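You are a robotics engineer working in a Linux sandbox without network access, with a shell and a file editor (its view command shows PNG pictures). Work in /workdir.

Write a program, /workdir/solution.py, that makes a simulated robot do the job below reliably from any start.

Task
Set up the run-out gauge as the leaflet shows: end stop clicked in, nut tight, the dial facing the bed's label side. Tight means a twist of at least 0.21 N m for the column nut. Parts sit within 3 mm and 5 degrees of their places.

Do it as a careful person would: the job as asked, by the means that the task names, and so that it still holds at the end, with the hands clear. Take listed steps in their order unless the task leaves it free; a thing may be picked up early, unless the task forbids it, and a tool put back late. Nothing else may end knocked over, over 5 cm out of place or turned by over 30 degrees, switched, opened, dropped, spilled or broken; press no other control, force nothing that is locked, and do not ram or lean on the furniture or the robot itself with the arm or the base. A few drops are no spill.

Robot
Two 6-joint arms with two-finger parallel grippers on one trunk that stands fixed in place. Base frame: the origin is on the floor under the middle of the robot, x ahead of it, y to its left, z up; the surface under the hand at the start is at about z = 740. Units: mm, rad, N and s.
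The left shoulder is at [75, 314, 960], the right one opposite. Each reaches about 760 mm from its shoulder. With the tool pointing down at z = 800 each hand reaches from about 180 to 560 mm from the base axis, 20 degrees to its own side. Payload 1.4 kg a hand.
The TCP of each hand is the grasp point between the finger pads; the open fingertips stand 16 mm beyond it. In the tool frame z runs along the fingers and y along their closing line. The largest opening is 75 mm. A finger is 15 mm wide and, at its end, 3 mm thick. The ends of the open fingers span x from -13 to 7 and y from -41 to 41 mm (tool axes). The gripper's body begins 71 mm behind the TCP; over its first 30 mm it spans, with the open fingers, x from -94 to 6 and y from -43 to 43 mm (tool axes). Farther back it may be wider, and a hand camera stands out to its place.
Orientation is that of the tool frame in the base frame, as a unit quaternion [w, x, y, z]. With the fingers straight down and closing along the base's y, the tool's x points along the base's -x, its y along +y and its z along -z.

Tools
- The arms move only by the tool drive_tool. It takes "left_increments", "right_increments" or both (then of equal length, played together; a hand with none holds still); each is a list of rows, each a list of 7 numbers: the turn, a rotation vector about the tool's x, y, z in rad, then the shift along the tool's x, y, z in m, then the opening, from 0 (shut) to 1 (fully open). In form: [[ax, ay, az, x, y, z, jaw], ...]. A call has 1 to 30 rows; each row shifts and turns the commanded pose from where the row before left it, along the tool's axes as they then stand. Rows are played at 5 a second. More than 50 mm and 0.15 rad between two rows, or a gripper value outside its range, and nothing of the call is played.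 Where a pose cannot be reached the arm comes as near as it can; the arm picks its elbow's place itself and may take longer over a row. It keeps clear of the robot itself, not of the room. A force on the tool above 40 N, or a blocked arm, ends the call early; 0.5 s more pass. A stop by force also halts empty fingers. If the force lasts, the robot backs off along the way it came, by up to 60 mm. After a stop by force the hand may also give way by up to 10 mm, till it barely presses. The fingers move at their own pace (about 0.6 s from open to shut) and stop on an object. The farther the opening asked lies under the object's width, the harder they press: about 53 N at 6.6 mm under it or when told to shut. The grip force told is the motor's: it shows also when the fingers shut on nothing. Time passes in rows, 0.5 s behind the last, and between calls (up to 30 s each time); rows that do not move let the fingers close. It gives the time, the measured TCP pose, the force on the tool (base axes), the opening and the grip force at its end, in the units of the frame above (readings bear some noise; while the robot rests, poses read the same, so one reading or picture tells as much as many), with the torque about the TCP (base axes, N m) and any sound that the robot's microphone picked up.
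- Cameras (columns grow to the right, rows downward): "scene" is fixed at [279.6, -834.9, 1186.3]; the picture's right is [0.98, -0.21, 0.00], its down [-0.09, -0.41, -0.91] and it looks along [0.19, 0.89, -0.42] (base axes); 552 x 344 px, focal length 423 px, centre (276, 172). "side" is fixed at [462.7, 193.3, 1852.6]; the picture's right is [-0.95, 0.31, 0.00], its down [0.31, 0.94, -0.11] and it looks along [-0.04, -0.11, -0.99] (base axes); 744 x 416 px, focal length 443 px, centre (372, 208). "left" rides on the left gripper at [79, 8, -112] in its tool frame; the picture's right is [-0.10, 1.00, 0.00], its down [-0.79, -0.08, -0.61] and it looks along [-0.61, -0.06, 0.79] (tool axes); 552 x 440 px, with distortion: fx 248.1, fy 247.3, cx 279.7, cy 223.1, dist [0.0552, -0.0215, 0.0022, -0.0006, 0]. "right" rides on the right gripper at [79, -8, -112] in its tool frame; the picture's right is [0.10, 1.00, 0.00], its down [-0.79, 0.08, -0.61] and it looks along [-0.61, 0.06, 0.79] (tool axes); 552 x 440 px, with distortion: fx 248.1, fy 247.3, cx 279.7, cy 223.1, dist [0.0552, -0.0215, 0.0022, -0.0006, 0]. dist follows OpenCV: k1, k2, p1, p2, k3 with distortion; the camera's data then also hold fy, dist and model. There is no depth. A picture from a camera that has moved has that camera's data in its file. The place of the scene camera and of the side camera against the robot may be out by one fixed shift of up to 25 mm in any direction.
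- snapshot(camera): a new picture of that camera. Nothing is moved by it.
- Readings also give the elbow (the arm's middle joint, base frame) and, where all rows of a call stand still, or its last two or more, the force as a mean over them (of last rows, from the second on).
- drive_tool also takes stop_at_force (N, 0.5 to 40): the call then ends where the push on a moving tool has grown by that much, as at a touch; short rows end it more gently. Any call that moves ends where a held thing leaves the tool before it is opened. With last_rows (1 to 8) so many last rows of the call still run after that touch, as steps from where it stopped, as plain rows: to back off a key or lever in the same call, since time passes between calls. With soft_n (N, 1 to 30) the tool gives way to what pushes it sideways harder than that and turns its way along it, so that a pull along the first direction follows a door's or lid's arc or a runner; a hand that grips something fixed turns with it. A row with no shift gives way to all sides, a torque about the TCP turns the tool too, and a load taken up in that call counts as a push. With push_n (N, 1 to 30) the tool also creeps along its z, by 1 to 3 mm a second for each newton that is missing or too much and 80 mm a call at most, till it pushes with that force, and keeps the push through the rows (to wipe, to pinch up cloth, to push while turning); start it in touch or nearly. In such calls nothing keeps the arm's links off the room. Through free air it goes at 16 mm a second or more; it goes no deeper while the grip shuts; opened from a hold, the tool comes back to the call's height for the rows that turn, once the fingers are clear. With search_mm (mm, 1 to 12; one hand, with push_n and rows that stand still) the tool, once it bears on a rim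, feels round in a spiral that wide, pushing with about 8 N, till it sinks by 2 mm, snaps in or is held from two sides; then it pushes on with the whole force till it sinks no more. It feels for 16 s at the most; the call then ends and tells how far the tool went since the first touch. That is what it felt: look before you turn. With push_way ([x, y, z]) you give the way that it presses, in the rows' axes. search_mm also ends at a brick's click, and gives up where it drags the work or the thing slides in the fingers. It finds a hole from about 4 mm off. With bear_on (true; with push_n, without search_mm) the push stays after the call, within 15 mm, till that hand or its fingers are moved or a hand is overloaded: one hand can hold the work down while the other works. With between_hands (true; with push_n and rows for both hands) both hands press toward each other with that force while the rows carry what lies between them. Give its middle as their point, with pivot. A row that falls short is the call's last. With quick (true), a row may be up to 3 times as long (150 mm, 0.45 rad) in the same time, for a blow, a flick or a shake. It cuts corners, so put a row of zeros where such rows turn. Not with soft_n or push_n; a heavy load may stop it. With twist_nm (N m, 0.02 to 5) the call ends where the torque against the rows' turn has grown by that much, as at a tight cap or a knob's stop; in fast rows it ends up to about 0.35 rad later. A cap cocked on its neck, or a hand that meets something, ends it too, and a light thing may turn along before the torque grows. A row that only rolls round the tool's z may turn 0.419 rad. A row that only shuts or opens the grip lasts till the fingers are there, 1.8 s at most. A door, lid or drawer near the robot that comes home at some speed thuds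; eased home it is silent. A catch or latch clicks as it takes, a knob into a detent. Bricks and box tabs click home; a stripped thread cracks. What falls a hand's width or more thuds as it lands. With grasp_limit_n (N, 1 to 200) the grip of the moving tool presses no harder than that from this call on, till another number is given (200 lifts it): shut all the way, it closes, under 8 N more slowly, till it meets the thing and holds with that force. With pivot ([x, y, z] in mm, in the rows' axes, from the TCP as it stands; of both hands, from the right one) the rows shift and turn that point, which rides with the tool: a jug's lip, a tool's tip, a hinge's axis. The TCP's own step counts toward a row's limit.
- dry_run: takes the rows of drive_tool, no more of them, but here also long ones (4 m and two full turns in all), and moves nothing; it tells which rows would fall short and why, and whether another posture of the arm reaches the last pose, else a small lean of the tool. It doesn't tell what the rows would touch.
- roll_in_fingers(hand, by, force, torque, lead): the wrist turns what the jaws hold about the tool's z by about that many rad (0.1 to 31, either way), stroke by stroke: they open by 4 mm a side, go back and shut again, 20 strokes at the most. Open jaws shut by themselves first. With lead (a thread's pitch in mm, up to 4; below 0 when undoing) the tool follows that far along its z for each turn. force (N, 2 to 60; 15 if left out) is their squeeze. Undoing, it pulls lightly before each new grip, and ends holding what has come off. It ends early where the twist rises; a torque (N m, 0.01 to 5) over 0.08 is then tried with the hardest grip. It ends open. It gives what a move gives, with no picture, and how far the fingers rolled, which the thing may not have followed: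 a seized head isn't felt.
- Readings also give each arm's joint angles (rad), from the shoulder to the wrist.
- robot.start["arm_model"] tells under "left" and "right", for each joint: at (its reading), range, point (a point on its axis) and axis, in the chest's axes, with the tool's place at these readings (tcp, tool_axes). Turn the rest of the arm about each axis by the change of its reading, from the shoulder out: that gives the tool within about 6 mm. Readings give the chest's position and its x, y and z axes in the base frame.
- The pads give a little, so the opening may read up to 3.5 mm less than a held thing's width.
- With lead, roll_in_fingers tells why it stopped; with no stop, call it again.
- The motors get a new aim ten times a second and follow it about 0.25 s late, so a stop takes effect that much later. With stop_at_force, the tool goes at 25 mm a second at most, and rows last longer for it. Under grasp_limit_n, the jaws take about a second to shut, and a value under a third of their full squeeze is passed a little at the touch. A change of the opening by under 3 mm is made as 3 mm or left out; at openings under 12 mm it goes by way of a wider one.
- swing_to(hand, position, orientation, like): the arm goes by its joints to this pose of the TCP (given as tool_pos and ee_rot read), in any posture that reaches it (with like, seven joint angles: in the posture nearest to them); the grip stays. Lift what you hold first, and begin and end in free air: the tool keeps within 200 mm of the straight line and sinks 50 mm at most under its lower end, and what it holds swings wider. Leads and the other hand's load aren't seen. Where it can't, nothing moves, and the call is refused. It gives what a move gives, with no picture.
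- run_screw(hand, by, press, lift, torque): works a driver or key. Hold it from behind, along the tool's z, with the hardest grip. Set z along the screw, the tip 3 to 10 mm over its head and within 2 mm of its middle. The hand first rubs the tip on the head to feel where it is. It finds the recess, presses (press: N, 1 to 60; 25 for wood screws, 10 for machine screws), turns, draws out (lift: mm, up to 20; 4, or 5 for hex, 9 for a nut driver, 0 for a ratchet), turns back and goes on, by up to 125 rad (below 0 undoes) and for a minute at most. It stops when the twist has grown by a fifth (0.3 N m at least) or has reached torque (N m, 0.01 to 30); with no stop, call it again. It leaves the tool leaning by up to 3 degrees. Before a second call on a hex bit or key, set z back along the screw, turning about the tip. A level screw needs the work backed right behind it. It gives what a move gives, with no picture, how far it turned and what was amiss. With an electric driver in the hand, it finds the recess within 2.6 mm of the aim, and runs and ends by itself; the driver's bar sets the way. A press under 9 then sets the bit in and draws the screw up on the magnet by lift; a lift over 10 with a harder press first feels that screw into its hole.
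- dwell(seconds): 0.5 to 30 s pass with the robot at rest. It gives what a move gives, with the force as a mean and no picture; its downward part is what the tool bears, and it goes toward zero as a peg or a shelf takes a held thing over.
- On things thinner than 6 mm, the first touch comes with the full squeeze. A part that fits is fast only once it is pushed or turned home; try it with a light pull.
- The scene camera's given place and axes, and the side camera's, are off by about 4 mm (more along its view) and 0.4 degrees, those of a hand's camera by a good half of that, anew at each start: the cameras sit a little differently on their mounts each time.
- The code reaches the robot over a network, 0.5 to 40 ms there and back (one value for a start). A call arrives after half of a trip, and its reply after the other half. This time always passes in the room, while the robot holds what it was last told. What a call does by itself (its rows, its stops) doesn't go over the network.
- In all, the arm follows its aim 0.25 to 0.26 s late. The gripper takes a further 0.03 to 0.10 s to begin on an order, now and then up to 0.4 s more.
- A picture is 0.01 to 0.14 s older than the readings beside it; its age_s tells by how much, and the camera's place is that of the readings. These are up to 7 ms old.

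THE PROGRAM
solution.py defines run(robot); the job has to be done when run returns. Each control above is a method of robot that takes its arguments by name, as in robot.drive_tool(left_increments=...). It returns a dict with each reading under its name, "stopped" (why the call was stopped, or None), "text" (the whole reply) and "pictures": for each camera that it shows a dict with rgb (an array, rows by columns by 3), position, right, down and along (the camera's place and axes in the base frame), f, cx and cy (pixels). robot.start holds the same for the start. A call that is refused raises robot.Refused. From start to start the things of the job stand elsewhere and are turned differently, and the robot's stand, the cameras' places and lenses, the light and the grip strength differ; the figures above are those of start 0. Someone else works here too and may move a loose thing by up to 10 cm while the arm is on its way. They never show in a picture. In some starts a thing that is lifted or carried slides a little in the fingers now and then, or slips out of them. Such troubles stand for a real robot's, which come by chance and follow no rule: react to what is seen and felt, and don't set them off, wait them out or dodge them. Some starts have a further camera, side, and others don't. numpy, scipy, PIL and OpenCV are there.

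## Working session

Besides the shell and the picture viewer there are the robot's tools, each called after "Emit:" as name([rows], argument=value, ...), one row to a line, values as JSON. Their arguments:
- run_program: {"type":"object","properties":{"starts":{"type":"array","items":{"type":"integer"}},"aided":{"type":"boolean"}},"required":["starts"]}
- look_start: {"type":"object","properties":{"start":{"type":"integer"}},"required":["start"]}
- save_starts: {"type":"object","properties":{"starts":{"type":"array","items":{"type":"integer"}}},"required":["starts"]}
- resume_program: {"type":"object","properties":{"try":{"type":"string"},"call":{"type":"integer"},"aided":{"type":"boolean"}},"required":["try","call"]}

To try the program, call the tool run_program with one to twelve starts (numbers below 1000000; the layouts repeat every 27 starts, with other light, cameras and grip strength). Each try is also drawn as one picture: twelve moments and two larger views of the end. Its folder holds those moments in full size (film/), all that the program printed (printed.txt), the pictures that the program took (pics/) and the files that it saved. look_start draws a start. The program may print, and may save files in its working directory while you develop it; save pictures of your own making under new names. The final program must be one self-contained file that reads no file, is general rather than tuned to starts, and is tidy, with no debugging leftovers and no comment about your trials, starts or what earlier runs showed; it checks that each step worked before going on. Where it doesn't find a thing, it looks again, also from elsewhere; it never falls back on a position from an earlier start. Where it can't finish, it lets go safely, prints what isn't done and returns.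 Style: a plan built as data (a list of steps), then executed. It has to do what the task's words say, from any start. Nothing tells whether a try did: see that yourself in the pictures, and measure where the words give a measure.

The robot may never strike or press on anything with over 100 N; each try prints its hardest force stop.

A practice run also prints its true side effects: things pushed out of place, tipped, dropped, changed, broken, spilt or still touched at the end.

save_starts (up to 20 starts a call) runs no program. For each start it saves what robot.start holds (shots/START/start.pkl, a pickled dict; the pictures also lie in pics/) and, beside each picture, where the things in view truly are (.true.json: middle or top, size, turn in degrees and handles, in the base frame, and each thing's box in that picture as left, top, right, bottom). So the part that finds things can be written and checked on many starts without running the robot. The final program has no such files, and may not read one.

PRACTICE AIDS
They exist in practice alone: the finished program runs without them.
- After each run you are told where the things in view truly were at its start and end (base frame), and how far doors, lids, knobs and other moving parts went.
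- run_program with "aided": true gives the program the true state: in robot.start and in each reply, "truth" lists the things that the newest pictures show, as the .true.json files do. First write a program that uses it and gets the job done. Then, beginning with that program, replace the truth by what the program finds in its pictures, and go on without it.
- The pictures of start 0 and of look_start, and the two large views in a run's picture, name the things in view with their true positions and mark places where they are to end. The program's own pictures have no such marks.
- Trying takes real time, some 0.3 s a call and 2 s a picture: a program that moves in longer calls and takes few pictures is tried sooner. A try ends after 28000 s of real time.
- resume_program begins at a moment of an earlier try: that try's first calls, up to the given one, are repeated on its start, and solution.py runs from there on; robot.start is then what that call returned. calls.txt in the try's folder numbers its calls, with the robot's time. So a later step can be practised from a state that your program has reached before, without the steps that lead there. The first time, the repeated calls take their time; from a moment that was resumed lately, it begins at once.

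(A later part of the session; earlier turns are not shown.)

```bash
cd /workdir && sed -n 261,540p src/d_cell.py
```

```text
            try:
                reply = self.cell.robot.drive_tool(**{f'{self.name}_increments': chunk}, **options)
            except self.cell.robot.Refused as refusal:
                self.aim = self.angles
                raise Trouble(f'a move was refused ({refusal})') from refusal
            self.cell.sounds += str(reply.get('heard') or '')
            for arm in self.cell.arms:
                arm.read(reply)
            if reply['stopped'] or 'out of reach' in reply['text']:
                self.aim, self.trials = self.angles, 3
                break
        for arm in self.cell.arms:
            if arm.held and arm.opening < arm.width - 5:
                thing, arm.held = arm.held, None
                thing.lose(fell=True)
                raise Trouble(f'the {thing.kind.name} has slipped out of the fingers')
        return reply

    def give(self, joints):
        """How far the joints give way to a newton from below on the fingertips."""
        frames = link_frames(self.side, joints)
        return np.r_[Z, np.cross((frames[-1] @ [*TIP, 1])[:3], Z)] @ joint_axes(self.side, frames) / self.STIFFNESS

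    def press(self, force=0):
        """Bears down with the fingertips; with no force the arm relaxes where it is."""
        return self.play(self.rows_to(self.angles - force * self.give(self.angles), 9) + [np.zeros(6)])

    def cov_of_held(self, *sd):
        """A covariance given along the tool's axes, about the pads, in the frame of the held thing."""
        A = adjoint(inverse(self.held.local) @ pose(p=PAD))
        return A @ spread(*sd) @ A.T

    def set_opening(self, opening, **options):
        self.jaw = float(np.clip(opening / FULL_OPENING, 0, 1))
        return self.play([np.zeros(6)] * 2, **options)


def hand_solids(tool, opening):
    fingers = [(finger, tool @ shift(y=side * opening / 2)) for side, finger in FINGERS.items()]
    return fingers + [(PALM, tool), (CAMERA, tool)]


ZONE = np.array([[140, -540], [800, 640]])    # the part of the table that the arms can reach
HIGH = 130                                    # the hands keep this high over the table till all is found
GONE, SEEN, FOUND, SURE = .33, .48, .57, .8   # shares of a thing's edges that a picture bears out


class Cell:
    """The robot, the things, and the pictures that tie them together."""

    def __init__(self, robot):
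        self.robot, self.belief, self.rng = robot, Filter(), np.random.default_rng(0)
        self.arms, self.things, self.sounds = [], [], ''
        self.floor, self.attempt = HIGH, None   # the latter: the arm that travelled last, and where to
        self.occupied = np.zeros((0, 2))
        self.field = self.fence = ConvexHull(box((-100, 470), (-470, 560))).equations
        for name, side in (('left', -1), ('right', 1)):
            self.arms.append(Arm(self, name, side))
        anchor = self.arms[1].slot.start + np.r_[0, Arm.FOOT][:3]   # the room is reckoned from the right arm's foot
        self.belief.cov[anchor, anchor] = 0

    def add(self, kind, *where):
        self.things.append(Thing(self.belief, kind, *where))
        return self.things[-1]

    def fence_in(self):
        """Notes the patch of table that the things stand on; beyond it stands what is not part of the job."""
        corners = [apply(t.pose, np.vstack(t.shape.corners))[:, :2] for t in self.things if t.known]
        hull = ConvexHull(np.vstack([self.occupied, *corners]))
        self.occupied, self.field = hull.points[hull.vertices], hull.equations
        self.fence = ConvexHull(np.r_[self.occupied, box((-100, 230), (-470, 560))]).equations
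        self.floor = 0

    def other(self, arm):
        return self.arms[arm is self.arms[0]]

    def blockers(self, camera, arm, but):
        """What may hide things from an arm's camera at the given pose."""
        solids = [(t.shape, t.pose, -.3) for t in self.things if t.known and t is not but]
        solids += [(shape, M, .8) for shape, M in hand_solids(camera @ inverse(arm.camera.local), arm.opening)[:3]]
        solids += [(shape, M, 1.5) for shape, M in self.other(arm).solids()]
        back = inverse(camera)
        return [(shape, back @ M, grow) for shape, M, grow in solids]

    def snapshot(self, arm):
        return View(self.robot.snapshot(camera=arm.name)['pictures'][arm.name])

    def take_in(self, arm, frame, shape, result, offset=HERE):
        """Gives a fit to the filter, less the certainty that blur and shading do not allow."""
        eye = inverse(result.pose)[:3, 3]
        far = np.linalg.norm(eye - shape.centre)
        sight = (eye - shape.centre) / far
        blur = .05 + far / 1800
        floor = np.diag([blur ** 2] * 3 + [(.001 + blur / shape.radius) ** 2] * 3)
        floor[:3, :3] += np.outer(sight, sight) * (far * blur / shape.radius) ** 2
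        if shape is BAR.shape:   # the width of a thin, shiny rod says little about how far its ends are
            dip = np.r_[0, 0, 0, np.cross(sight, Z) / 4]
            floor += np.outer(dip, dip) + np.pad(np.outer(sight, sight), (0, 3)) * (far / 8) ** 2
        A = adjoint(pose(p=shape.centre))
        soften = adjoint(inverse(offset)).T @ np.linalg.inv(np.eye(6) + result.weight @ A @ floor @ A.T)
        self.belief.learn(frame, arm.camera, result.pose @ inverse(offset),
                          soften @ result.weight @ adjoint(inverse(offset)), soften @ result.pull)

    def check_mount(self, arm, view):
        """Fits the fingers' outlines, which tells how the camera sits on the hand."""
        for finger, offset in 2 * hand_solids(HERE, arm.opening)[:2] if arm.opening > 20 and not arm.held else ():
            A = adjoint(inverse(offset))
            result = fit(view, finger, inverse(arm.camera.local) @ offset,
                         A @ self.belief.doubt(arm, arm.camera) @ A.T, [], self.rng)
            if result and result.found > .6:
                self.take_in(arm, arm, finger, result, offset)

    def match(self, arm, view, thing, extra=0, moved=HERE):
        """Fits a thing near its believed pose, or as much further off as extra allows."""
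        M, A = self.belief.link(thing, arm.camera)
        cov = A @ self.belief.cov @ A.T + spread(.15, .15, .15, .15, .15, .15) + extra
        return fit(view, thing.shape, M @ moved, cov, self.blockers(arm.camera.pose, arm, thing), self.rng)

    def match_wider(self, arm, view, thing, result):
        """A better fit for a thing that may have had a small mishap, or else the given one."""
        wider = self.match(arm, view, thing, thing.slack())
        if (wider and wider.found > max(result.found + .1, FOUND) and wider.shown > .7 * result.shown
                and wider.surprise < 2.5 + 5 * (wider.found - result.found)):
            note('wider', thing.kind.name, result.found, wider.found, wider.surprise)
            thing.loosen(thing.slack())
            return wider
        return result

    def match_slid(self, arm, view, thing, result):
        """A better fit for a held thing wherever it can have slid to between the fingers, or else the given one."""
        least, best = max(result.found + .12, FOUND), result
        slides = combine(pose(p=PAD), shift((-10, 0, 10)), shift(z=(-4, 6, 16, 26)), turn(Y, np.arange(-2, 3) * .33))
        for moved in inverse(thing.local) @ slides @ pose(p=-PAD) @ thing.local:
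            A = adjoint(inverse(moved))
            trial = self.match(arm, view, thing, A @ thing.slack() @ A.T, moved)
            if trial and trial.shown > max(.6 * result.shown, .3):
                if (worth := trial.found - thing.kind.distance(HERE, moved) / 600) > least:
                    least, best = worth, trial
        if best is not result:
            note('slid in the fingers', thing.kind.distance(thing.pose, arm.camera.pose @ best.pose), result.found, least)
            thing.move(inverse(thing.pose) @ arm.camera.pose @ best.pose)
            thing.loosen(thing.slack() + spread(.5, .5, .5, 1, 1, 1))
        return best

    def observe(self, arm, view=None, last=(), within=380):
        """Updates all things that an arm's camera shows well; returns the fits by thing."""
        view, fits, eye = view or self.snapshot(arm), {}, arm.camera.pose[:3, 3]
        far = {t: np.linalg.norm(t.middle - eye) for t in self.things if t.known}
        for thing in sorted(far, key=lambda t: (t in last, far[t] / t.shape.radius)):
            if thing in last or far[thing] < min(within, 14 * thing.shape.radius) + thing.shape.radius:
                result = self.match(arm, view, thing)
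                if result and thing in last and thing.free and result.found < SURE:
                    result = self.match_wider(arm, view, thing, result)
                    if isinstance(thing.parent, Arm) and result.found < FOUND + .05:
                        result = self.match_slid(arm, view, thing, result)
                fits[thing] = result
                if result and result.found > SEEN and (result.shown > .3 or thing in last):
                    self.take_in(arm, thing, thing.shape, result)
                    thing.score = max(thing.score, result.found * (result.shown > .7))
        return fits

    def table_grid(self, arm, view, step, height=0):
        """Points over the table that the view shows, and their pixels."""
        x, y = np.meshgrid(*(np.arange(low, high, step) for low, high in ZONE.T))
        points = np.c_[x.ravel(), y.ravel(), np.full(x.size, TABLE + height)]
        Q = apply(inverse(arm.camera.pose), points)
        shown = view.shows(Q) & (np.linalg.norm(Q, axis=1) < 620)
        return points[shown], Q[shown]

    def learn_table_colour(self, arm, view):
        """Takes the commonest colour where the table should be, if it is a grey."""
        points, Q = self.table_grid(arm, view, 14)
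        Q = Q[(points[:, 0] > 280) & unhidden(Q, self.blockers(arm.camera.pose, arm, None))]
        if len(Q) > 100:
            colours = view.read(cv2.blur(view.image, (3, 3)), view.project(Q)[None])[0]
            tones = np.log(colours + 4) @ np.array([[0, 1, 0], [4, -4, 0], [0, -4, 4]]).T
            alike = np.abs(tones[:, None] - tones[::4]).max(-1) < .15
            arm.table_colour = np.median(colours[alike[:, alike.sum(0).argmax()]], 0)

    def guesses(self, arm, view, thing, mask):
        """Poses of a thing on the table whose outline best covers the mask, best first."""
        shape, back, found = thing.shape, inverse(arm.camera.pose), []
        inside = shape.skin(shape.radius / 3)
        inside = shape.centre + .9 * (inside[self.rng.permutation(len(inside))[:40]] - shape.centre)
        step = np.clip(shape.radius / 6, 3.5, 9)
        for rest in thing.kind.stands:
            body = apply(rest, np.vstack(shape.corners))
            middle = (body.min(0) + body.max(0)) / 2
            spots, Q = self.table_grid(arm, view, step, middle[2] - TABLE)
            if not len(Q):
                continue
            near = cv2.blur(mask, (9, 9))[tuple(view.project(Q).astype(int).T[::-1])] > .15
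            spots = self.rng.permutation(spots[near])[:1500]
            if not len(spots):
                continue
            ring = outline(*np.ptp(body, axis=0)[:2] + 14, 7, shape.radius / 5)[0] + [0, 0, TABLE - middle[2]]
            yaws = spins(Z, 36 if shape.radius > 40 else 24) @ pose(p=-middle) @ rest
            for yaw in yaws:
                marks = np.r_[apply(yaw, inside), apply(yaw @ inverse(rest) @ pose(p=middle), ring)]
                values = view.read(mask, view.project(apply(back, spots)[:, None] + marks @ back[:3, :3].T))
                scores = values[:, :len(inside)].mean(1) - .7 * values[:, len(inside):].mean(1)
                found += [(scores[k], pose(p=spots[k]) @ yaw) for k in np.argsort(-scores)[:12]]
        chosen = []
        for score, M in sorted(found, key=lambda entry: -entry[0]):
            if score < .3 or len(chosen) == 10:
                break
            if all(thing.kind.distance(M, N) > .35 * shape.radius for _, N in chosen):
                chosen.append((score, M))
        return chosen, step

    def find(self, arm, view, thing):
        """Looks for a thing all over the table in one view; where it is known, only a better match counts."""
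        kind, back, best = thing.kind, inverse(arm.camera.pose), (0, None, None)
        mask, others = view.coloured(kind.colours, arm.table_colour), self.blockers(arm.camera.pose, arm, None)
        for shape, M, _ in others:
            view.erase(mask, shape, M)
        guesses, step = self.guesses(arm, view, thing, mask)
        for score, M in guesses:
            if thing.known and np.linalg.norm(kind.middle(M) - thing.middle) < kind.shape.radius:
                continue
            blockers = others + [(t.shape, back @ M @ t.local, -.3) for t in self.things if t.parent is thing]
            A = adjoint(inverse(M)) @ arm.camera.motion()
            cov = A @ self.belief.cov @ A.T + thing.cov_in_room(100, 100, .1, .1, .1, 6, at=M)
            J = view.motion(back @ M, kind.shape.centre[None])[0]
            cov -= cov @ J.T @ np.linalg.solve(J @ cov @ J.T + np.eye(2) * (.7 * step) ** 2, J @ cov)
            result = fit(view, kind.shape, back @ M, cov, blockers, self.rng)
            if result:
                thing.hints.append((score + result.found, kind.middle(M)))
                if result.shown > .55 and self.colours_agree(arm, view, kind, result.pose, blockers):
                    best = max(best, (result.found + .3 * score, M, result), key=lambda entry: entry[0])
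        _, M, result = best
        if result and result.found > max(FOUND, (thing.score + .05) * thing.known):
            thing.lay(arm.camera.pose @ result.pose, M)
            thing.loosen(thing.cov_in_room(100, 100, 0, 0, 0, 30))
            thing.lost, thing.score, thing.hints = False, result.found, []
            self.take_in(arm, thing, thing.shape, result)
            self.tell_from_twins(arm, view, thing)

    def tell_from_twins(self, arm, view, thing):
        """Turns a thing on the table to whichever of its look-alike poses fits the view best."""
        if not thing.kind.telltale:
            return
        M, blockers = inverse(arm.camera.pose) @ thing.pose, self.blockers(arm.camera.pose, arm, thing)
        cov = thing.cov_in_room(1, 1, .3, .3, .3, 5)
        fits = [fit(view, thing.shape, M @ twin, cov, blockers, self.rng) for twin in thing.kind.twins]
        scores = [result.evidence(*thing.kind.telltale) if result else 0 for result in fits]
        if max(scores) > 1.3 * max(scores[0], 0) + 1:
            thing.move(thing.kind.twins[np.argmax(scores)])
            thing.loosen(thing.cov_in_room(3, 3, 0, 0, 0, 10))
            self.take_in(arm, thing, thing.shape, fits[np.argmax(scores)])

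    def scan(self, arm, shaken=()):
        """Takes a picture, updates what is known, and looks in it for what is lost and may stand on the table."""
        view = self.snapshot(arm)
        self.check_mount(arm, view)
        for thing, result in self.observe(arm, view, shaken, 520).items():
            if thing in shaken and result and result.shown > .6 and result.found < GONE:
                thing.lose()
        self.learn_table_colour(arm, view)
        for thing in sorted(self.things, key=lambda t: not t.lost) if arm.table_colour is not None else ():
            if thing.parent is None and thing.score < SURE and not thing.fell:
                self.find(arm, view, thing)
        return view

    @staticmethod
    def colours_agree(arm, view, kind, M, blockers):
        """Whether the marks that tell a thing's ends or faces apart have their colours, and some are in sight."""
        votes, eye = [], inverse(M)[:3, 3]
        for colour, points in kind.marks:
            points = np.array(points, float)
            Q = apply(M, points)
            Q = Q[view.shows(Q) & unhidden(Q, blockers) & ~kind.shape.hides(eye, points, 0)]
            if len(Q):
                votes.append(view.read(view.coloured([colour], arm.table_colour), view.project(Q)[None]).mean() > .3)
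        return not kind.marks or (bool(votes) and all(votes))
```

```bash
cd /workdir && cat src/e_plan.py
```

```text
# ------------------------------------------------------------------------------------------- planning

ROOM = 25.   # a clearance beyond this is as good as any
POST = Shape(9).rod(110, 0, 150).done()


def placed(balls, poses):
    return np.concatenate([apply(poses, balls[:, :3]), np.broadcast_to(balls[:, 3:], (len(poses), len(balls), 1))], -1)


def skin_balls(shape, step, radius):
    return np.pad(shape.skin(step), ((0, 0), (0, 1)), constant_values=radius)


def gaps(balls, solids):
    """The least gap between each set of balls and the solids."""
    least = np.full(len(balls), ROOM)
    low, high = balls[..., :3].min(1), balls[..., :3].max(1)
    for shape, M in solids:
        corners = apply(M, np.array(box(*zip(shape.low, shape.high))))
        sets = np.flatnonzero(((low < corners.max(0) + ROOM) & (high > corners.min(0) - ROOM)).all(1))
        points = apply(inverse(M), balls[sets, :, :3])
        k, i = np.nonzero(((points > shape.low - ROOM) & (points < shape.high + ROOM)).all(-1))
        for part in np.array_split(np.arange(len(k)), len(k) // 20000 + 1) if len(k) else ():
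            np.minimum.at(least, sets[k[part]], shape.gap(points[k[part], i[part]]) - balls[sets[k[part]], i[part], 3])
    return least


def clearance(cell, arm, balls, ignore=(), other=False):
    """The least gap from each set of balls to the table, the things, the unseen surroundings and the robot."""
    if not len(balls):
        return np.zeros(0)
    solids = [(t.shape, t.pose) for t in cell.things if t.known and t not in ignore and t is not arm.held]
    solids += [(TRUNK, HERE), (POST, cell.other(arm).foot)] + (cell.other(arm).solids() if other else [])
    height = balls[..., 2] - TABLE
    outside = (balls[..., :2] @ cell.fence[:, :2].T + cell.fence[:, 2]).max(-1, initial=-1e3)
    free = np.minimum(height - cell.floor, np.maximum(75 + height / 4 - outside, height - 310)) - balls[..., 3]
    return np.minimum(free.min(1), gaps(balls, solids))


def hand_clearance(cell, arm, tools, opening, ignore=()):
    return np.concatenate([clearance(cell, arm, placed(hand_balls(opening), some), ignore)
                           for some in np.array_split(tools, len(tools) // 600 + 1)])


def link_balls(frames):
    return np.concatenate([placed(skin_balls(LINKS[k], 40, 8), frames[k]) for k in (2, 3)], 1)


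def way_clearance(cell, arm, joints, ignore=()):
    """The clearance of the whole arm, with what it holds, at each set of joint angles."""
    frames = arm.frames_at(joints)
    balls = [placed(hand_balls(round(arm.opening)), frames[-1]), link_balls(frames)]
    if arm.held:
        balls.append(placed(skin_balls(arm.held.shape, 8, 0), frames[-1] @ arm.held.local))
    return clearance(cell, arm, np.concatenate(balls, 1), ignore, True)


def joint_line(arm, a, b, step):
    """Joint angles from a (left out) to b, so many that the hand moves by step at most from one to the next."""
    tools = link_frames(arm.side, np.linspace(a, b, 9))[-1]
    length = 8 * max(max(distance, 260 * angle) for distance, angle in map(apart, tools, tools[1:]))
    return np.linspace(a, b, int(max(length, 220 * np.abs(b - a).max()) / step) + 2)[1:]


def find_way(cell, arm, tool, room=18):
    """Corners of a way through joint space to a tool pose, with so much room except near its ends; or None."""
    ends = np.array([arm.joints, arm.solve(tool)])
    tools = arm.frames_at(ends)[-1]
    end_room = way_clearance(cell, arm, ends)
    if end_room[1] < 2 or np.isinf(arm.strain(tool, .02)):
        return None

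    @lru_cache(None)
    def is_free(a, b):
        joints = joint_line(arm, np.array(a), np.array(b), 16)
        points = arm.frames_at(joints)[-1][:, :3, 3]
        need = end_room - 2 + .15 * np.maximum(np.linalg.norm(points[:, None] - tools[:, :3, 3], axis=-1) - 35, 0)
        return (way_clearance(cell, arm, joints) > np.minimum(need.min(1), room)).all()

    def exits(M):
        inward = unit((arm.foot[:3, 3] - M[:3, 3]) * [1, 1, 0])
        poses = np.array([pose(p=up * Z + near * inward) @ M @ shift(z=-back) for up, near, back in (
            (50, 0, 0), (0, 0, 70), (60, 20, 50), (130, 30, 0), (110, 110, 0), (180, 90, 0), (20, 90, 40))])
        return [()] + [(tuple(q),) for q in arm.solve(poses[np.isfinite(arm.strain(poses))])]

    rest = arm.solve(shift(45, arm.side * 90) @ rest_pose(arm))
    middles = [(), (tuple(rest),)] + [(tuple(np.clip(q, JOINT_LOW + .2, JOINT_HIGH - .2)),) for q in
                                      (ends.mean(0) + rest) / 2 + cell.rng.normal(0, .3, (6, 6))]
    first, last = [(tuple(q),) for q in ends]
    leave = [a for a in exits(tools[0]) if not a or is_free(*first, *a)]
    arrive = [b for b in exits(tools[1]) if not b or is_free(*b, *last)]
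    ways = [first + a + middle + b + last for a, middle, b in product(leave, middles, arrive)]
    for way in sorted(ways, key=lambda way: np.linalg.norm(np.diff(way, axis=0), axis=1).sum() + .15 * len(way)):
        if all(is_free(a, b) for a, b in zip(way, way[1:])):
            return np.array(way)
    return None


def rest_pose(arm):
    return shift(230, -arm.side * 400, 990) @ turn(Y, -15 * DEG) @ DOWN


SIGHT = np.array([-np.sin(18 * DEG), 0, np.cos(18 * DEG)])   # where the camera's view is free, tool axes
ATTITUDES = combine(spins(Z, 18), turn(Y, np.arange(0, -80, -12) * DEG), DOWN, turn(Z, np.arange(-75, 76, 25) * DEG))


def viewpoints(cell, arm, target, distance, liking, keep_off):
    """Free tool poses whose camera looks at a point, best first; liking gives a cost by line of sight."""
    sights, tools, costs = ATTITUDES[:, :3, :3] @ SIGHT, [], []
    for scale, cost in ((1, 0), (1.25, .5), (1.6, 1.2)):
        tools.append(pose(p=target - sights * distance * scale) @ ATTITUDES @ pose(p=-arm.camera.local[:3, 3]))
        moved = np.linalg.norm(arm.solve(tools[-1]) - arm.joints, axis=1)
        costs.append(cost + liking(sights) + .5 * arm.strain(tools[-1]) + .15 * moved)
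    tools, costs = np.concatenate(tools), np.concatenate(costs)
    order = np.argsort(costs)[:min(400, np.isfinite(costs).sum())]
    for batch in np.array_split(order, len(order) // 25 + 1) if len(order) else ():
        room = gaps(placed(hand_balls(round(arm.opening)), tools[batch]), keep_off)
        yield from tools[batch[np.minimum(room, way_clearance(cell, arm, arm.solve(tools[batch]))) > 18]]


def pressing_pose(cell, thing):
    """The arm, and the pose of its shut fingers on a thing's top, that press down with the least give."""
    attitudes = combine(spins(Z, 18), turn(Y, np.arange(0, -45, -4) * DEG), DOWN)
    corners = TIP + np.clip(-40 * attitudes[:, 2, :1], -4, 4) * X
    tools = pose(p=(thing.pose @ shift(z=thing.shape.high[2]))[:3, 3]) @ attitudes @ pose(p=-corners)
    choices = []
    for arm in cell.arms:
        near = tools[np.isfinite(arm.strain(tools) + arm.strain(shift(z=40) @ tools))]
        for tool in near[hand_clearance(cell, arm, near, 0, [thing]) > 8]:
            choices.append((100 * np.linalg.norm(arm.give(arm.solve(tool))) + .3 * arm.strain(tool), arm, tool))
    if not choices:
        raise Trouble(f'no hand can press on the {thing.kind.name}')
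    _, arm, tool = min(choices, key=lambda choice: choice[0])
    return arm, inverse(thing.pose) @ tool


@dataclass
class Move:
    """What to do next with a part: a grip on it (in its frame), and where it is to be first."""
    what: str   # 'pick', 'nudge', 'fit', 'set down', 'hand over' or 'turn'
    cost: float
    arm: Arm = None
    tool: np.ndarray = None
    width: float = 0
    place: np.ndarray = None   # in the room, or for a fit in the frame of the goal
    thing: Thing = None        # what a nudge moves


class Route:
    """The cheapest way to get a part to its goal: in one grip, or with set-downs or a hand-over."""
    SET_DOWN, HAND_OVER = 2.5, 4.
    IN_THE_AIR = combine(shift((340, 410, 410), (0, -70, 70), (940, 970, 970)),
                         pose(Rotation.random(700, random_state=1).as_matrix()))

    def __init__(self, cell, thing, goal, depth):
        self.cell, self.thing, self.kind, self.depth = cell, thing, thing.kind, depth
        self.goals = goal @ self.kind.symmetry
        self.to_go = {arm: self.stance(arm, self.goals, self.kind.tools, self.kind.widths, depth).min(1)
                      + self.kind.costs for arm in cell.arms}
        self.stations = None

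    def stance(self, arm, places, tools, widths, depth):
        """Costs of gripping or letting go, by grip and by the part's place."""
        tools = (places[None] @ tools[:, None]).reshape(-1, 4, 4)
        widths, cost = np.repeat(widths, len(places)), arm.strain(tools)
        low = apply(tools, np.array([[7, 0, 16], [-94, 0, -38], [89, 0, -104]]))[..., 2].min(1) < TABLE
        cost[low | (tools[:, 2, 2] > .2)] = np.inf
        k = np.flatnonzero(np.isfinite(cost))
        cost[k] += .3 * (arm.strain(shift(z=depth + 15) @ tools[k]) + arm.strain(tools[k] @ shift(z=-50)))
        cost[k] += (np.arccos(np.clip(-tools[k, 2, 2], -1, 1)) / (45 * DEG)) ** 2
        for width in np.unique(widths):
            k, room = np.flatnonzero(np.isfinite(cost) & (widths == width)), ROOM
            for opening, back in ((opening_for(width), 0), (width, 0), (opening_for(width), 30)):
                room = np.minimum(room, hand_clearance(self.cell, arm, tools[k] @ shift(z=-back), opening, [self.thing]))
                cost[k[room < 1.2]] = np.inf
                k, room = k[room >= 1.2], room[room >= 1.2]
            cost[k] += 2 / room
        return cost.reshape(-1, len(places))

    def free_spots(self):
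        """A few places on the table, among the things, with the most room round them."""
        x, y = np.meshgrid(np.arange(220, 620, 12), np.arange(-420, 520, 12))
        spots = np.c_[x.ravel(), y.ravel(), np.full(x.size, TABLE + 6)]
        room = np.minimum(85, 45 + self.kind.shape.radius - (spots[:, :2] @ self.cell.field[:, :2].T
                                                             + self.cell.field[:, 2]).max(1) * 2)
        for other in self.cell.things:
            if other.known and other is not self.thing:
                room = np.minimum(room, other.shape.gap(apply(inverse(other.pose), spots)))
        worth = room + 15 * (room > self.kind.shape.radius + 8)
        chosen = [np.argmax(worth - .12 * np.abs(np.linalg.norm(spots[:, :2] - arm.foot[:2, 3], axis=1) - reach))
                  for arm, reach in product(self.cell.arms, (290, 420))]
        return spots[np.unique(chosen)] * [1, 1, 0]

    def on_the_table(self, rests):
        """The part at the free spots, turned every way in which it has room."""
        rests = [pose(p=-self.kind.middle(M) * [1, 1, 0]) @ M for M in rests]
        places = combine(pose(p=self.free_spots()), spins(Z, 18), rests)
        return places[self.room_round(self.thing, places) > 8]

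    def room_round(self, thing, places):
        others = [(t.shape, t.pose) for t in self.cell.things if t.known and t is not thing]
        return gaps(placed(skin_balls(thing.shape, 8, 0), places), others)

    def add_stations(self):
        """Lets the cost to go of every grip profit from setting the part down and taking it anew."""
        kind, self.stations = self.kind, self.on_the_table(self.kind.stands)
        if len(self.stations):
            at = {arm: self.stance(arm, self.stations, kind.tools, kind.widths, 5) + .3 * kind.costs[:, None]
                  for arm in self.cell.arms}
            for _ in range(2):
                self.from_station = np.min([(at[arm] + self.to_go[arm][:, None]).min(0) for arm in at], 0)
                for arm in at:
                    self.to_go[arm] = np.minimum(self.to_go[arm], self.SET_DOWN + (at[arm] + self.from_station).min(1))

    def hand_overs(self, giver, tools, widths):
        """For each of the giver's grips, the best hand-over."""
        taker, kind = self.cell.other(giver), self.kind
        best = np.argsort(self.to_go[taker])[:max(12, 160 // len(kind.symmetry))]
        best = best[np.isfinite(self.to_go[taker][best])]
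        if not len(best):
            return [Move('hand over', np.inf)] * len(tools)
        takes, grips = combine(kind.symmetry, kind.tools[best]), np.tile(best, len(kind.symmetry))
        places = self.IN_THE_AIR @ pose(p=-kind.shape.centre)
        take_cost = np.array([taker.strain(places @ take) for take in takes]) + self.to_go[taker][grips, None]
        moves = []
        for tool, width in zip(tools, widths):
            cost = take_cost + giver.strain(places @ tool)
            room = np.zeros(len(takes))
            for wide in np.unique(kind.widths[grips]):
                k = np.flatnonzero((kind.widths[grips] == wide) & np.isfinite(cost.min(1)))
                if len(k):
                    room[k] = np.min([gaps(placed(hand_balls(a), takes[k]), hand_solids(tool, b)) for a, b in (
                        (opening_for(wide), width), (wide, opening_for(width)), (wide, width))], 0)
            cost += np.where(room > 4, 10 / np.maximum(room, 4), np.inf)[:, None] + self.HAND_OVER
            moves.append(Move('hand over', np.inf))
            for k, s in zip(*np.unravel_index(np.argsort(cost, None)[:15], cost.shape)):
                if np.isfinite(cost[k, s]) and self.can_meet(giver, places[s] @ tool, places[s] @ takes[k]):
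                    moves[-1] = Move('hand over', cost[k, s], taker, takes[k], kind.widths[grips[k]], places[s])
                    break
        return moves

    def can_meet(self, giver, give, take):
        """Whether both arms have room at these poses and can back off from them."""
        for arm, tool, facing in ((giver, give, take), (self.cell.other(giver), take, give)):
            tools, other = tool @ shift(z=(0, -70)), self.cell.other(arm)
            if not np.isfinite(arm.strain(tools)).all():
                return False
            links, hand = link_balls(arm.frames_at(arm.solve(tools))), placed(hand_balls(FULL_OPENING), tools)
            if min(gaps(links, other.solids(other.solve(facing))).min(),
                   clearance(self.cell, arm, np.concatenate([links, hand], 1), [self.thing]).min()) < 20:
                return False
        return True

    def pick(self):
        """The grip to begin with."""
        kind, places, moves = self.kind, self.thing.pose @ self.kind.symmetry, []
        lift = self.depth if self.thing.parent else 5
        cost = {arm: self.stance(arm, places, kind.tools, kind.widths, lift) + .5 * kind.costs[:, None]
                for arm in self.cell.arms}

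        def move(arm, grip, to_go):
            return Move('pick', cost[arm][grip].min() + to_go, arm,
                        kind.symmetry[cost[arm][grip].argmin()] @ kind.tools[grip], kind.widths[grip])

        def best():
            for arm in cost:
                grip = np.argmin(cost[arm].min(1) + self.to_go[arm])
                moves.append(move(arm, grip, self.to_go[arm][grip]))
            return min(moves, key=lambda m: m.cost)

        if best().cost > self.SET_DOWN + 3.5:
            self.add_stations()
        if best().cost > self.HAND_OVER + 5:
            for arm in cost:
                grips = np.argsort(cost[arm].min(1))[:np.isfinite(cost[arm].min(1)).sum()]
                grips = np.r_[grips[:24], grips[24::len(grips) // 32 + 1]]
                for grip, over in zip(grips, self.hand_overs(arm, kind.tools[grips], kind.widths[grips])):
                    moves.append(move(arm, grip, over.cost))
        if np.isinf(best().cost):
            moves.append(self.odd_grip(self.thing.pose, lift))
        if np.isinf(best().cost):
            moves += self.make_room()
        return best()

    def odd_grip(self, place, lift):
        """The best of many finer and shallower grips, for a part that lies where no usual grip can be had."""
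        kind, moves = self.kind, [Move('pick', np.inf)]
        tools = combine(kind.twins[:2], kind.tools, pose(p=PAD), turn(Y, np.arange(3) * 2.5 * DEG), pose(p=-PAD))
        widths = np.resize(np.repeat(kind.widths, 3), len(tools))
        places = combine(shift(z=(2.5, 5)), place, kind.symmetry)
        for arm in self.cell.arms:
            cost = self.stance(arm, places, tools, widths, lift) + .1 * (places[:, 2, 3] - place[2, 3])
            for k, s in zip(*np.unravel_index(np.argsort(cost, None)[:np.isfinite(cost).sum()], cost.shape)):
                if kind.admits(tool := inverse(place) @ places[s] @ tools[k], widths[k]):
                    moves.append(Move('pick', cost[k, s], arm, tool, widths[k]))
                    break
        return min(moves, key=lambda m: m.cost)

    def nudges(self, thing, places, touch):
        """Pushes with the shut fingers that take a thing to each of the places; it stands at the third."""
        cell, tilts, rolls = self.cell, np.arange(0, 61, 3) * DEG, np.arange(-90, 91, 30) * DEG
        arm = min(cell.arms, key=lambda arm: apart(arm.foot, thing.pose @ touch)[0])
        outward = turn(Z, np.arctan2(*(thing.pose @ touch - arm.foot)[1::-1, 3]))
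        attitudes = outward @ turn(Y, -tilts) @ DOWN @ turn(Z, rolls)[:, None] @ pose(p=-TIP)
        paths, worst = [], 0   # by roll
        for k, place in enumerate(places):
            tools = pose(p=(place @ touch)[:3, 3]) @ attitudes
            cost = arm.strain(tools) + 2 * tilts + np.where(np.isinf(worst), np.inf, 0)[..., None]
            room = hand_clearance(cell, arm, tools[np.isfinite(cost)], 0, [thing] if k else [])
            cost[np.isfinite(cost)] += np.where(room > 2, 4 / np.maximum(room, 2), np.inf)
            paths.append(tools[np.arange(len(rolls)), cost.argmin(1)])
            worst = np.maximum(worst, cost.min(1))
            if np.isinf(worst.min()) or (k > 2 and self.room_round(thing, shift(z=4) @ places[[k]])[0] < -1):
                return
            if k > 3:
                path = inverse(thing.pose) @ np.array(paths)[:, worst.argmin()]
                yield Move('nudge', .3 * worst.min(), arm, path, place=place, thing=thing)

    def pushes(self, thing, sides):
        """Nudges that swing a long thing by an end, and straight ones from so many sides."""
        skin = apply(thing.pose, thing.shape.skin(3))
        long = np.linalg.eigh(np.cov(skin[:, :2].T))[1][:, 1]
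        end = .85 * np.ptp(skin[:, :2] @ long) / 2
        lines = list(product((90, 270), (-end, end) if end > 24 else ()))   # each a direction and an offset
        lines += product((0, 180), (-3.5, 3.5) if sides > 4 else ())
        lines += product(np.linspace(0, 360, sides, False), [0])
        for angle, offset in lines:
            frame = pose(p=thing.middle) @ turn(Z, np.arctan2(*long[::-1]) + angle * DEG)
            strip = apply(shift(y=-offset) @ inverse(frame), skin)
            x, _, z = strip[np.abs(strip[:, 1]) < 7].T
            face = z[x < x.min() + 3]
            touch = inverse(thing.pose) @ frame @ shift(x.min() - 4, offset, face.min() + .6 * np.ptp(face))
            swings = abs(offset) > 24
            travel = np.r_[-8, -4, np.arange(0, 39 if thing is not self.thing else 115 if swings else 58, 9.5)]
            steps = shift(y=-offset) @ turn(Z, -travel / offset / 2) @ shift(y=offset) if swings else shift(travel)
            places = shift(z=10 * (travel < -4)) @ frame @ steps @ inverse(frame) @ thing.pose
            yield from list(self.nudges(thing, places, touch))[::-2 if swings and thing is self.thing else -9]

    def after(self, move, outlook):
        """A nudge with the cost that the outlook from its end adds."""
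        home, move.thing.local = move.thing.local, move.place
        cost = outlook()
        move.thing.local = home
        return replace(move, cost=move.cost + cost)

    def make_room(self):
        """Nudges of the part, or of an emptied store beside it, after which (or after one more) a hand can grip it."""
        things, part = self.cell.things, self.thing

        def grip():
            return self.odd_grip(part.pose, 5).cost

        def swing_and_grip():
            return min((self.after(move, grip).cost for move in self.pushes(part, 0)), default=np.inf)

        firsts = [] if part.parent else list(self.pushes(part, 24 if part.shape.radius < 60 else 8))
        for store in things:
            if store.kind in (RACK, REST, HOLDER) and not store.nudged and apart(store.pose, part.pose)[0] < 200:
                firsts += [] if any(t.parent is store for t in things) else self.pushes(store, 4)
        moves = [move for move in (self.after(first, grip) for first in firsts) if np.isfinite(move.cost)]
        if not (moves or part.parent):
            seconds = (self.after(first, swing_and_grip) for first in firsts)
            moves = list(islice((move for move in seconds if np.isfinite(move.cost)), 8))
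        return moves

    def strokes(self):
        """The grip that can turn the part furthest about its upright axis, and its lowest and highest angle."""
        best, step = (Move('turn', np.inf), 0, 0), 5 * DEG
        for arm in self.cell.arms:
            costs = self.stance(arm, self.goals[0] @ spins(Z, 72), self.kind.tools, self.kind.widths, self.depth)
            for tool, width, cost in zip(self.kind.tools, self.kind.widths, np.tile(costs, 2)):
                for first, count in product(np.flatnonzero(np.isfinite(cost[:72])), range(7, 37, 2)):
                    total = cost[first:first + count + 1].max() + 60 / count
                    if total < best[0].cost:
                        best = Move('turn', total, arm, tool, width), first * step, (first + count) * step
        return best

    def put_aside(self, arm):
        """A place on the table where the arm can leave the part, as it would lie if it can."""
        kind, tool = self.kind, inverse(self.thing.local)[None]
        for rest in (*kind.stands, *kind.falls, kind.resting(pose(self.thing.pose[:3, :3]))):
            places = combine(self.on_the_table([rest]), kind.symmetry[::max(1, len(kind.symmetry) // 24)])
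            cost = self.stance(arm, shift(z=2.5) @ places, tool, np.array([arm.width]), 5)[0] if len(places) else np.inf
            if np.isfinite(cost).any():
                return Move('set down', cost.min(), arm, place=places[cost.argmin()])
        raise Trouble(f'there is no place to leave the {kind.name}')

    def carry(self, arm, width):
        """Where to take the part from the grip that the arm has on it."""
        tool, widths = inverse(self.thing.local)[None], np.array([width])
        cost = self.stance(arm, self.goals, tool, widths, self.depth)[0]
        moves = [Move('fit', cost.min(), arm, place=self.kind.symmetry[cost.argmin()])]
        if moves[0].cost > self.SET_DOWN + 4:
            if self.stations is None:
                self.add_stations()
            if len(self.stations):
                places = combine(self.stations, self.kind.symmetry[:2])
                cost = self.stance(arm, places, tool, widths, 5)[0] + self.SET_DOWN
                cost += np.repeat(self.from_station, len(places) // len(self.stations))
                moves.append(Move('set down', cost.min(), arm, place=places[cost.argmin()]))
        if min(m.cost for m in moves) > self.HAND_OVER + 4:
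            moves += self.hand_overs(arm, tool, widths)
        best = min(moves, key=lambda m: m.cost)
        return best if np.isfinite(best.cost) else self.put_aside(arm)
```

```bash
cd /workdir && cat src/e_search.py src/f_move.py
```

```text
# -------------------------------------------------------------------------------------- fallen things

BREEDING = ((3, 4, 4, 3000), (3, 3, 3, 2000), (3, 3, 2.5, 1200), (1.5, 2, 2, 800), (1.5, 2, 1.5, 500),
            (1.5, 1, 1.2, 300), (1.5, 1, .8, 200), (.7, 1, .5, 120), (.7, 1, .3, 120))   # blur, stride, jitter, kept


class Sighting:
    """A view from a known place, with those of its edges and colours that may belong to a fallen thing."""

    def __init__(self, cell, arm, view, thing):
        self.arm, self.view, self.camera, self.kind = arm, view, arm.camera.pose, thing.kind
        self.blockers = cell.blockers(self.camera, arm, thing)
        self.colour = view.coloured(thing.kind.colours, arm.table_colour)
        new = np.pad(np.ones_like(self.colour[3:-3, 3:-3]), 3)
        for shape, M, grow in self.blockers:
            if grow > 0:
                view.erase(self.colour, shape, M)
                view.erase(new, shape, M)
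            else:
                points = shape.contour(eye := inverse(M)[:3, 3])[0]
                Q = apply(M, points[~shape.hides(eye, points, -.35)])
                new[tuple(view.project(Q[view.shows(Q)]).round().astype(int).T[::-1])] = 0
        edges = view.edge_field(.7) * cv2.erode(new, np.ones((3, 3)))[..., None]
        strength = np.linalg.norm(edges, axis=-1)
        edges /= 1 + (cv2.blur(strength, (71, 71))[..., None] / .3) ** 2   # print is crowded with edges
        self.edges = {s: cv2.GaussianBlur(edges, (0, 0), s) * float(np.hypot(1, s)) for s in (.7, 1.5, 3)}
        self.likely = (cv2.blur(strength, (15, 15)) > .06) * cv2.dilate(self.colour, np.ones((5, 5)))

    def worth(self, poses, inside, blur, stride):
        """How well the thing's edges, and the colour at points inside it, are borne out at each pose."""
        view, shape, M = self.view, self.kind.shape, inverse(self.camera) @ poses
        strokes, lengths = shape.sketches()
        side = ((inverse(M)[:, :3, 3] - shape.centre) @ ALL_ROUND.T).argmax(1)
        first, last = np.swapaxes(view.project(apply(M[:, None], strokes[side, :, ::stride])), 0, 1)
        (x, y), (a, b) = (last - first).T, view.read(self.edges[blur], first).T
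        edges = ((a * (y * y - x * x) - 2 * b * x * y) / (x * x + y * y + 1e-9)).mean(0)
        colour = view.read(self.colour, view.project(apply(M, inside))).mean(1)
        return edges * np.sqrt(lengths[side]) * np.minimum(.25 + colour, 1)

    def support(self, M, rng):
        """The share of the thing's edges that are found near a pose; nothing if too little of it shows."""
        result = fit(self.view, self.kind.shape, inverse(self.camera) @ M, spread(.7, .7, .7, 1, 1, 1), self.blockers, rng)
        if result and result.shown > .5 and Cell.colours_agree(self.arm, self.view, self.kind, result.pose, self.blockers):
            return result.found
        return 0


def relief(cell):
    """The height of the table and of the things on it, a pixel to the mm."""
    heights = np.full(np.ptp(ZONE, axis=0)[::-1], TABLE, 'f4')
    solids = [apply(t.pose, corners) for t in cell.things if t.known for corners in t.shape.corners]
    for corners in sorted(solids, key=lambda corners: corners[:, 2].max()):
        cv2.fillConvexPoly(heights, cv2.convexHull((corners[:, :2] - ZONE[0]).round().astype('i4')), corners[:, 2].max())
    return cv2.erode(heights, np.ones((5, 5)))


def tumbles(cell, kind, sightings, near, radius, skin, count=160000):
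    """Random poses of a thing's middle near a point, most where the views hint at it, and resting on something."""
    rng, ground, odds = cell.rng, relief(cell), 1
    spots = np.dstack([rng.normal(near[:2], radius / 2, (800, 800, 2)), TABLE + 3 + rng.exponential(30, (800, 800))])
    for s in sightings:
        odds = odds * (1e-3 + s.view.read(s.likely, s.view.project(apply(inverse(s.camera), spots))).astype(float))
    lean = Rotation.from_rotvec(rng.normal(0, .5, (count, 3)) * rng.integers(2, size=(count, 1))).as_matrix()
    rests = combine(spins(Z, 360), pose(np.array(kind.stands + kind.falls)[:, :3, :3]))
    poses = pose(lean, rng.choice(spots.reshape(-1, 3), count, p=odds.ravel() / odds.sum())) @ rng.choice(rests, count)
    for some in np.array_split(poses[count // 4:], count // 4000):
        points = apply(some, skin)
        some[:, 2, 3] += (View.read(ground, points[..., :2] - ZONE[0], cv2.INTER_NEAREST) - points[..., 2]).max(1)
    return poses


def likeliest(cell, kind, sightings, near, radius, seeds=np.zeros((0, 4, 4))):
    """Poses of a fallen thing near a point, bred from random ones to suit the views; best first, with their worth."""
    rng, shape = cell.rng, kind.shape
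    skin = rng.permutation(shape.skin(min(shape.radius / 3, 10)))[:80] - shape.centre
    half, centred = (shape.high - shape.low) / 2, pose(p=-shape.centre)

    def worth(some, *fineness):
        sunk = np.maximum(TABLE - 2 - (some[:, 2, :3] @ skin.T).min(1) - some[:, 2, 3], 0)
        astray = np.maximum((some[:, :2, 3] @ cell.field[:, :2].T + cell.field[:, 2]).max(1), 0)
        far = np.linalg.norm(some[:, :2, 3] - near[:2], axis=1)
        seen = np.mean([s.worth(some @ centred, shape.centre + .85 * skin[:16], *fineness) for s in sightings], 0)
        return seen / (1 + sunk / 10 + astray / 300 + (far / 400) ** 2 - .02 * some[:, 2, 2])

    def offspring(parents, jitter):
        x = .6 * jitter * rng.standard_t(2, (len(parents), 6)) * (rng.random((len(parents), 6)) < .6)
        turns = Rotation.from_rotvec(1.5 * x[:, 3:] / np.sqrt(half @ half - half ** 2)).as_matrix()
        leaps = rng.choice(combine(centred, kind.twins, inverse(centred), spins(Z, 2), FLIP), len(x))
        leaps[rng.random(len(x)) < .8] = HERE
        return parents @ pose(turns, x[:, :3] * np.maximum(half / 30, 1)) @ leaps

    poses = tumbles(cell, kind, sightings, near, radius, skin)
    for blur, stride, jitter, most in BREEDING:
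        poses, taken, kept = np.r_[poses, seeds @ inverse(centred)], Counter(), []
        worths = np.concatenate([worth(some, blur, stride) for some in np.array_split(poses, len(poses) // 1000 + 1)])
        for k in np.argsort(-worths)[:30000]:
            taken[patch := tuple(poses[k, :2, 3] // (radius / 6))] += 1
            if taken[patch] <= most / 12 and len(kept) < most:
                kept.append(k)
        poses = np.r_[poses[kept], offspring(np.repeat(poses[kept], 12, 0), jitter)]
    return poses[:len(kept)] @ centred, worths[kept]


# --------------------------------------------------------------------------------------------- motion

def travel(cell, arm, tool):
    """Takes the hand through free air to a pose; the other hand makes room if it has to."""
    cell.attempt = arm, tool
    way = find_way(cell, arm, tool)
    if way is None and not cell.other(arm).held and park(cell, cell.other(arm)):
        way = find_way(cell, arm, tool)
    if way is None:
        way = find_way(cell, arm, tool, 7)
    if way is None:
        raise Trouble(f'no free way for the {arm.name} hand')
    follow_way(arm, way)


def follow_way(arm, way):
    legs = [np.r_[joint_line(arm, a, b, 30), [b]] for a, b in zip(way, way[1:])]
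    stopped = arm.follow(np.vstack(legs))['stopped']
    if stopped:
        raise Trouble(f'the {arm.name} arm was stopped on its way: {stopped}')


def park(cell, arm):
    """Takes a hand to its resting place; True if it has moved."""
    way = find_way(cell, arm, rest_pose(arm)) if apart(arm.pose, rest_pose(arm))[0] > 30 else None
    if way is not None:
        follow_way(arm, way)
    return way is not None


def line(arm, tool, step=12, **options):
    """Moves the hand straight to a pose, by step mm a row."""
    distance, angle = apart(arm.pose, tool)
    return arm.follow(arm.solve(between(arm.pose, tool, int(max(distance, 260 * angle) / step) + 1)), **options)


def settle(arm, tool, within=1.2):
    """Repeats a move until the readings agree with the pose."""
    for _ in range(3):
        distance, angle = apart(arm.pose, tool)
        if max(distance, 60 * angle) < within:
            break
        line(arm, tool, 6)


def open_to(cell, arm, opening):
    """Changes the opening of an empty hand, once it is clear of what stands between or beside the fingers."""
    for up, back in ((0, 25), (25, 0), (20, 20)):
        room = [hand_clearance(cell, arm, arm.pose[None], round(width)) for width in np.linspace(arm.opening, opening, 5)]
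        if np.min(room) < 5 and np.isfinite(arm.strain(tool := shift(z=up) @ arm.pose @ shift(z=-back), .02)):
            line(arm, tool, 8)
    arm.set_opening(opening)


def look_at(cell, arm, target, distance, liking, keep_off=()):
    """Points an arm's camera at a target; False if there is no way to."""
    for tool in islice(viewpoints(cell, arm, target, distance, liking, keep_off), 4):
        way = find_way(cell, arm, tool)
        if way is not None:
            follow_way(arm, way)
            return True
    return False


def from_above(sights):
    return 6 * (1 + sights[:, 2])


def approach(cell, arm, grip):
    """Takes the open hand to a place behind a grip, from which its camera sees the thing."""
    tools = np.array([shift(z=up) @ grip @ shift(z=-back) for up, back in ((10, 60), (25, 40), (0, 45), (0, 30))])
    for tool in tools[np.isfinite(arm.strain(tools))]:
        if way_clearance(cell, arm, arm.solve(tool[None]))[0] > 6:
            return travel(cell, arm, tool)
    travel(cell, arm, tools[-1])
```

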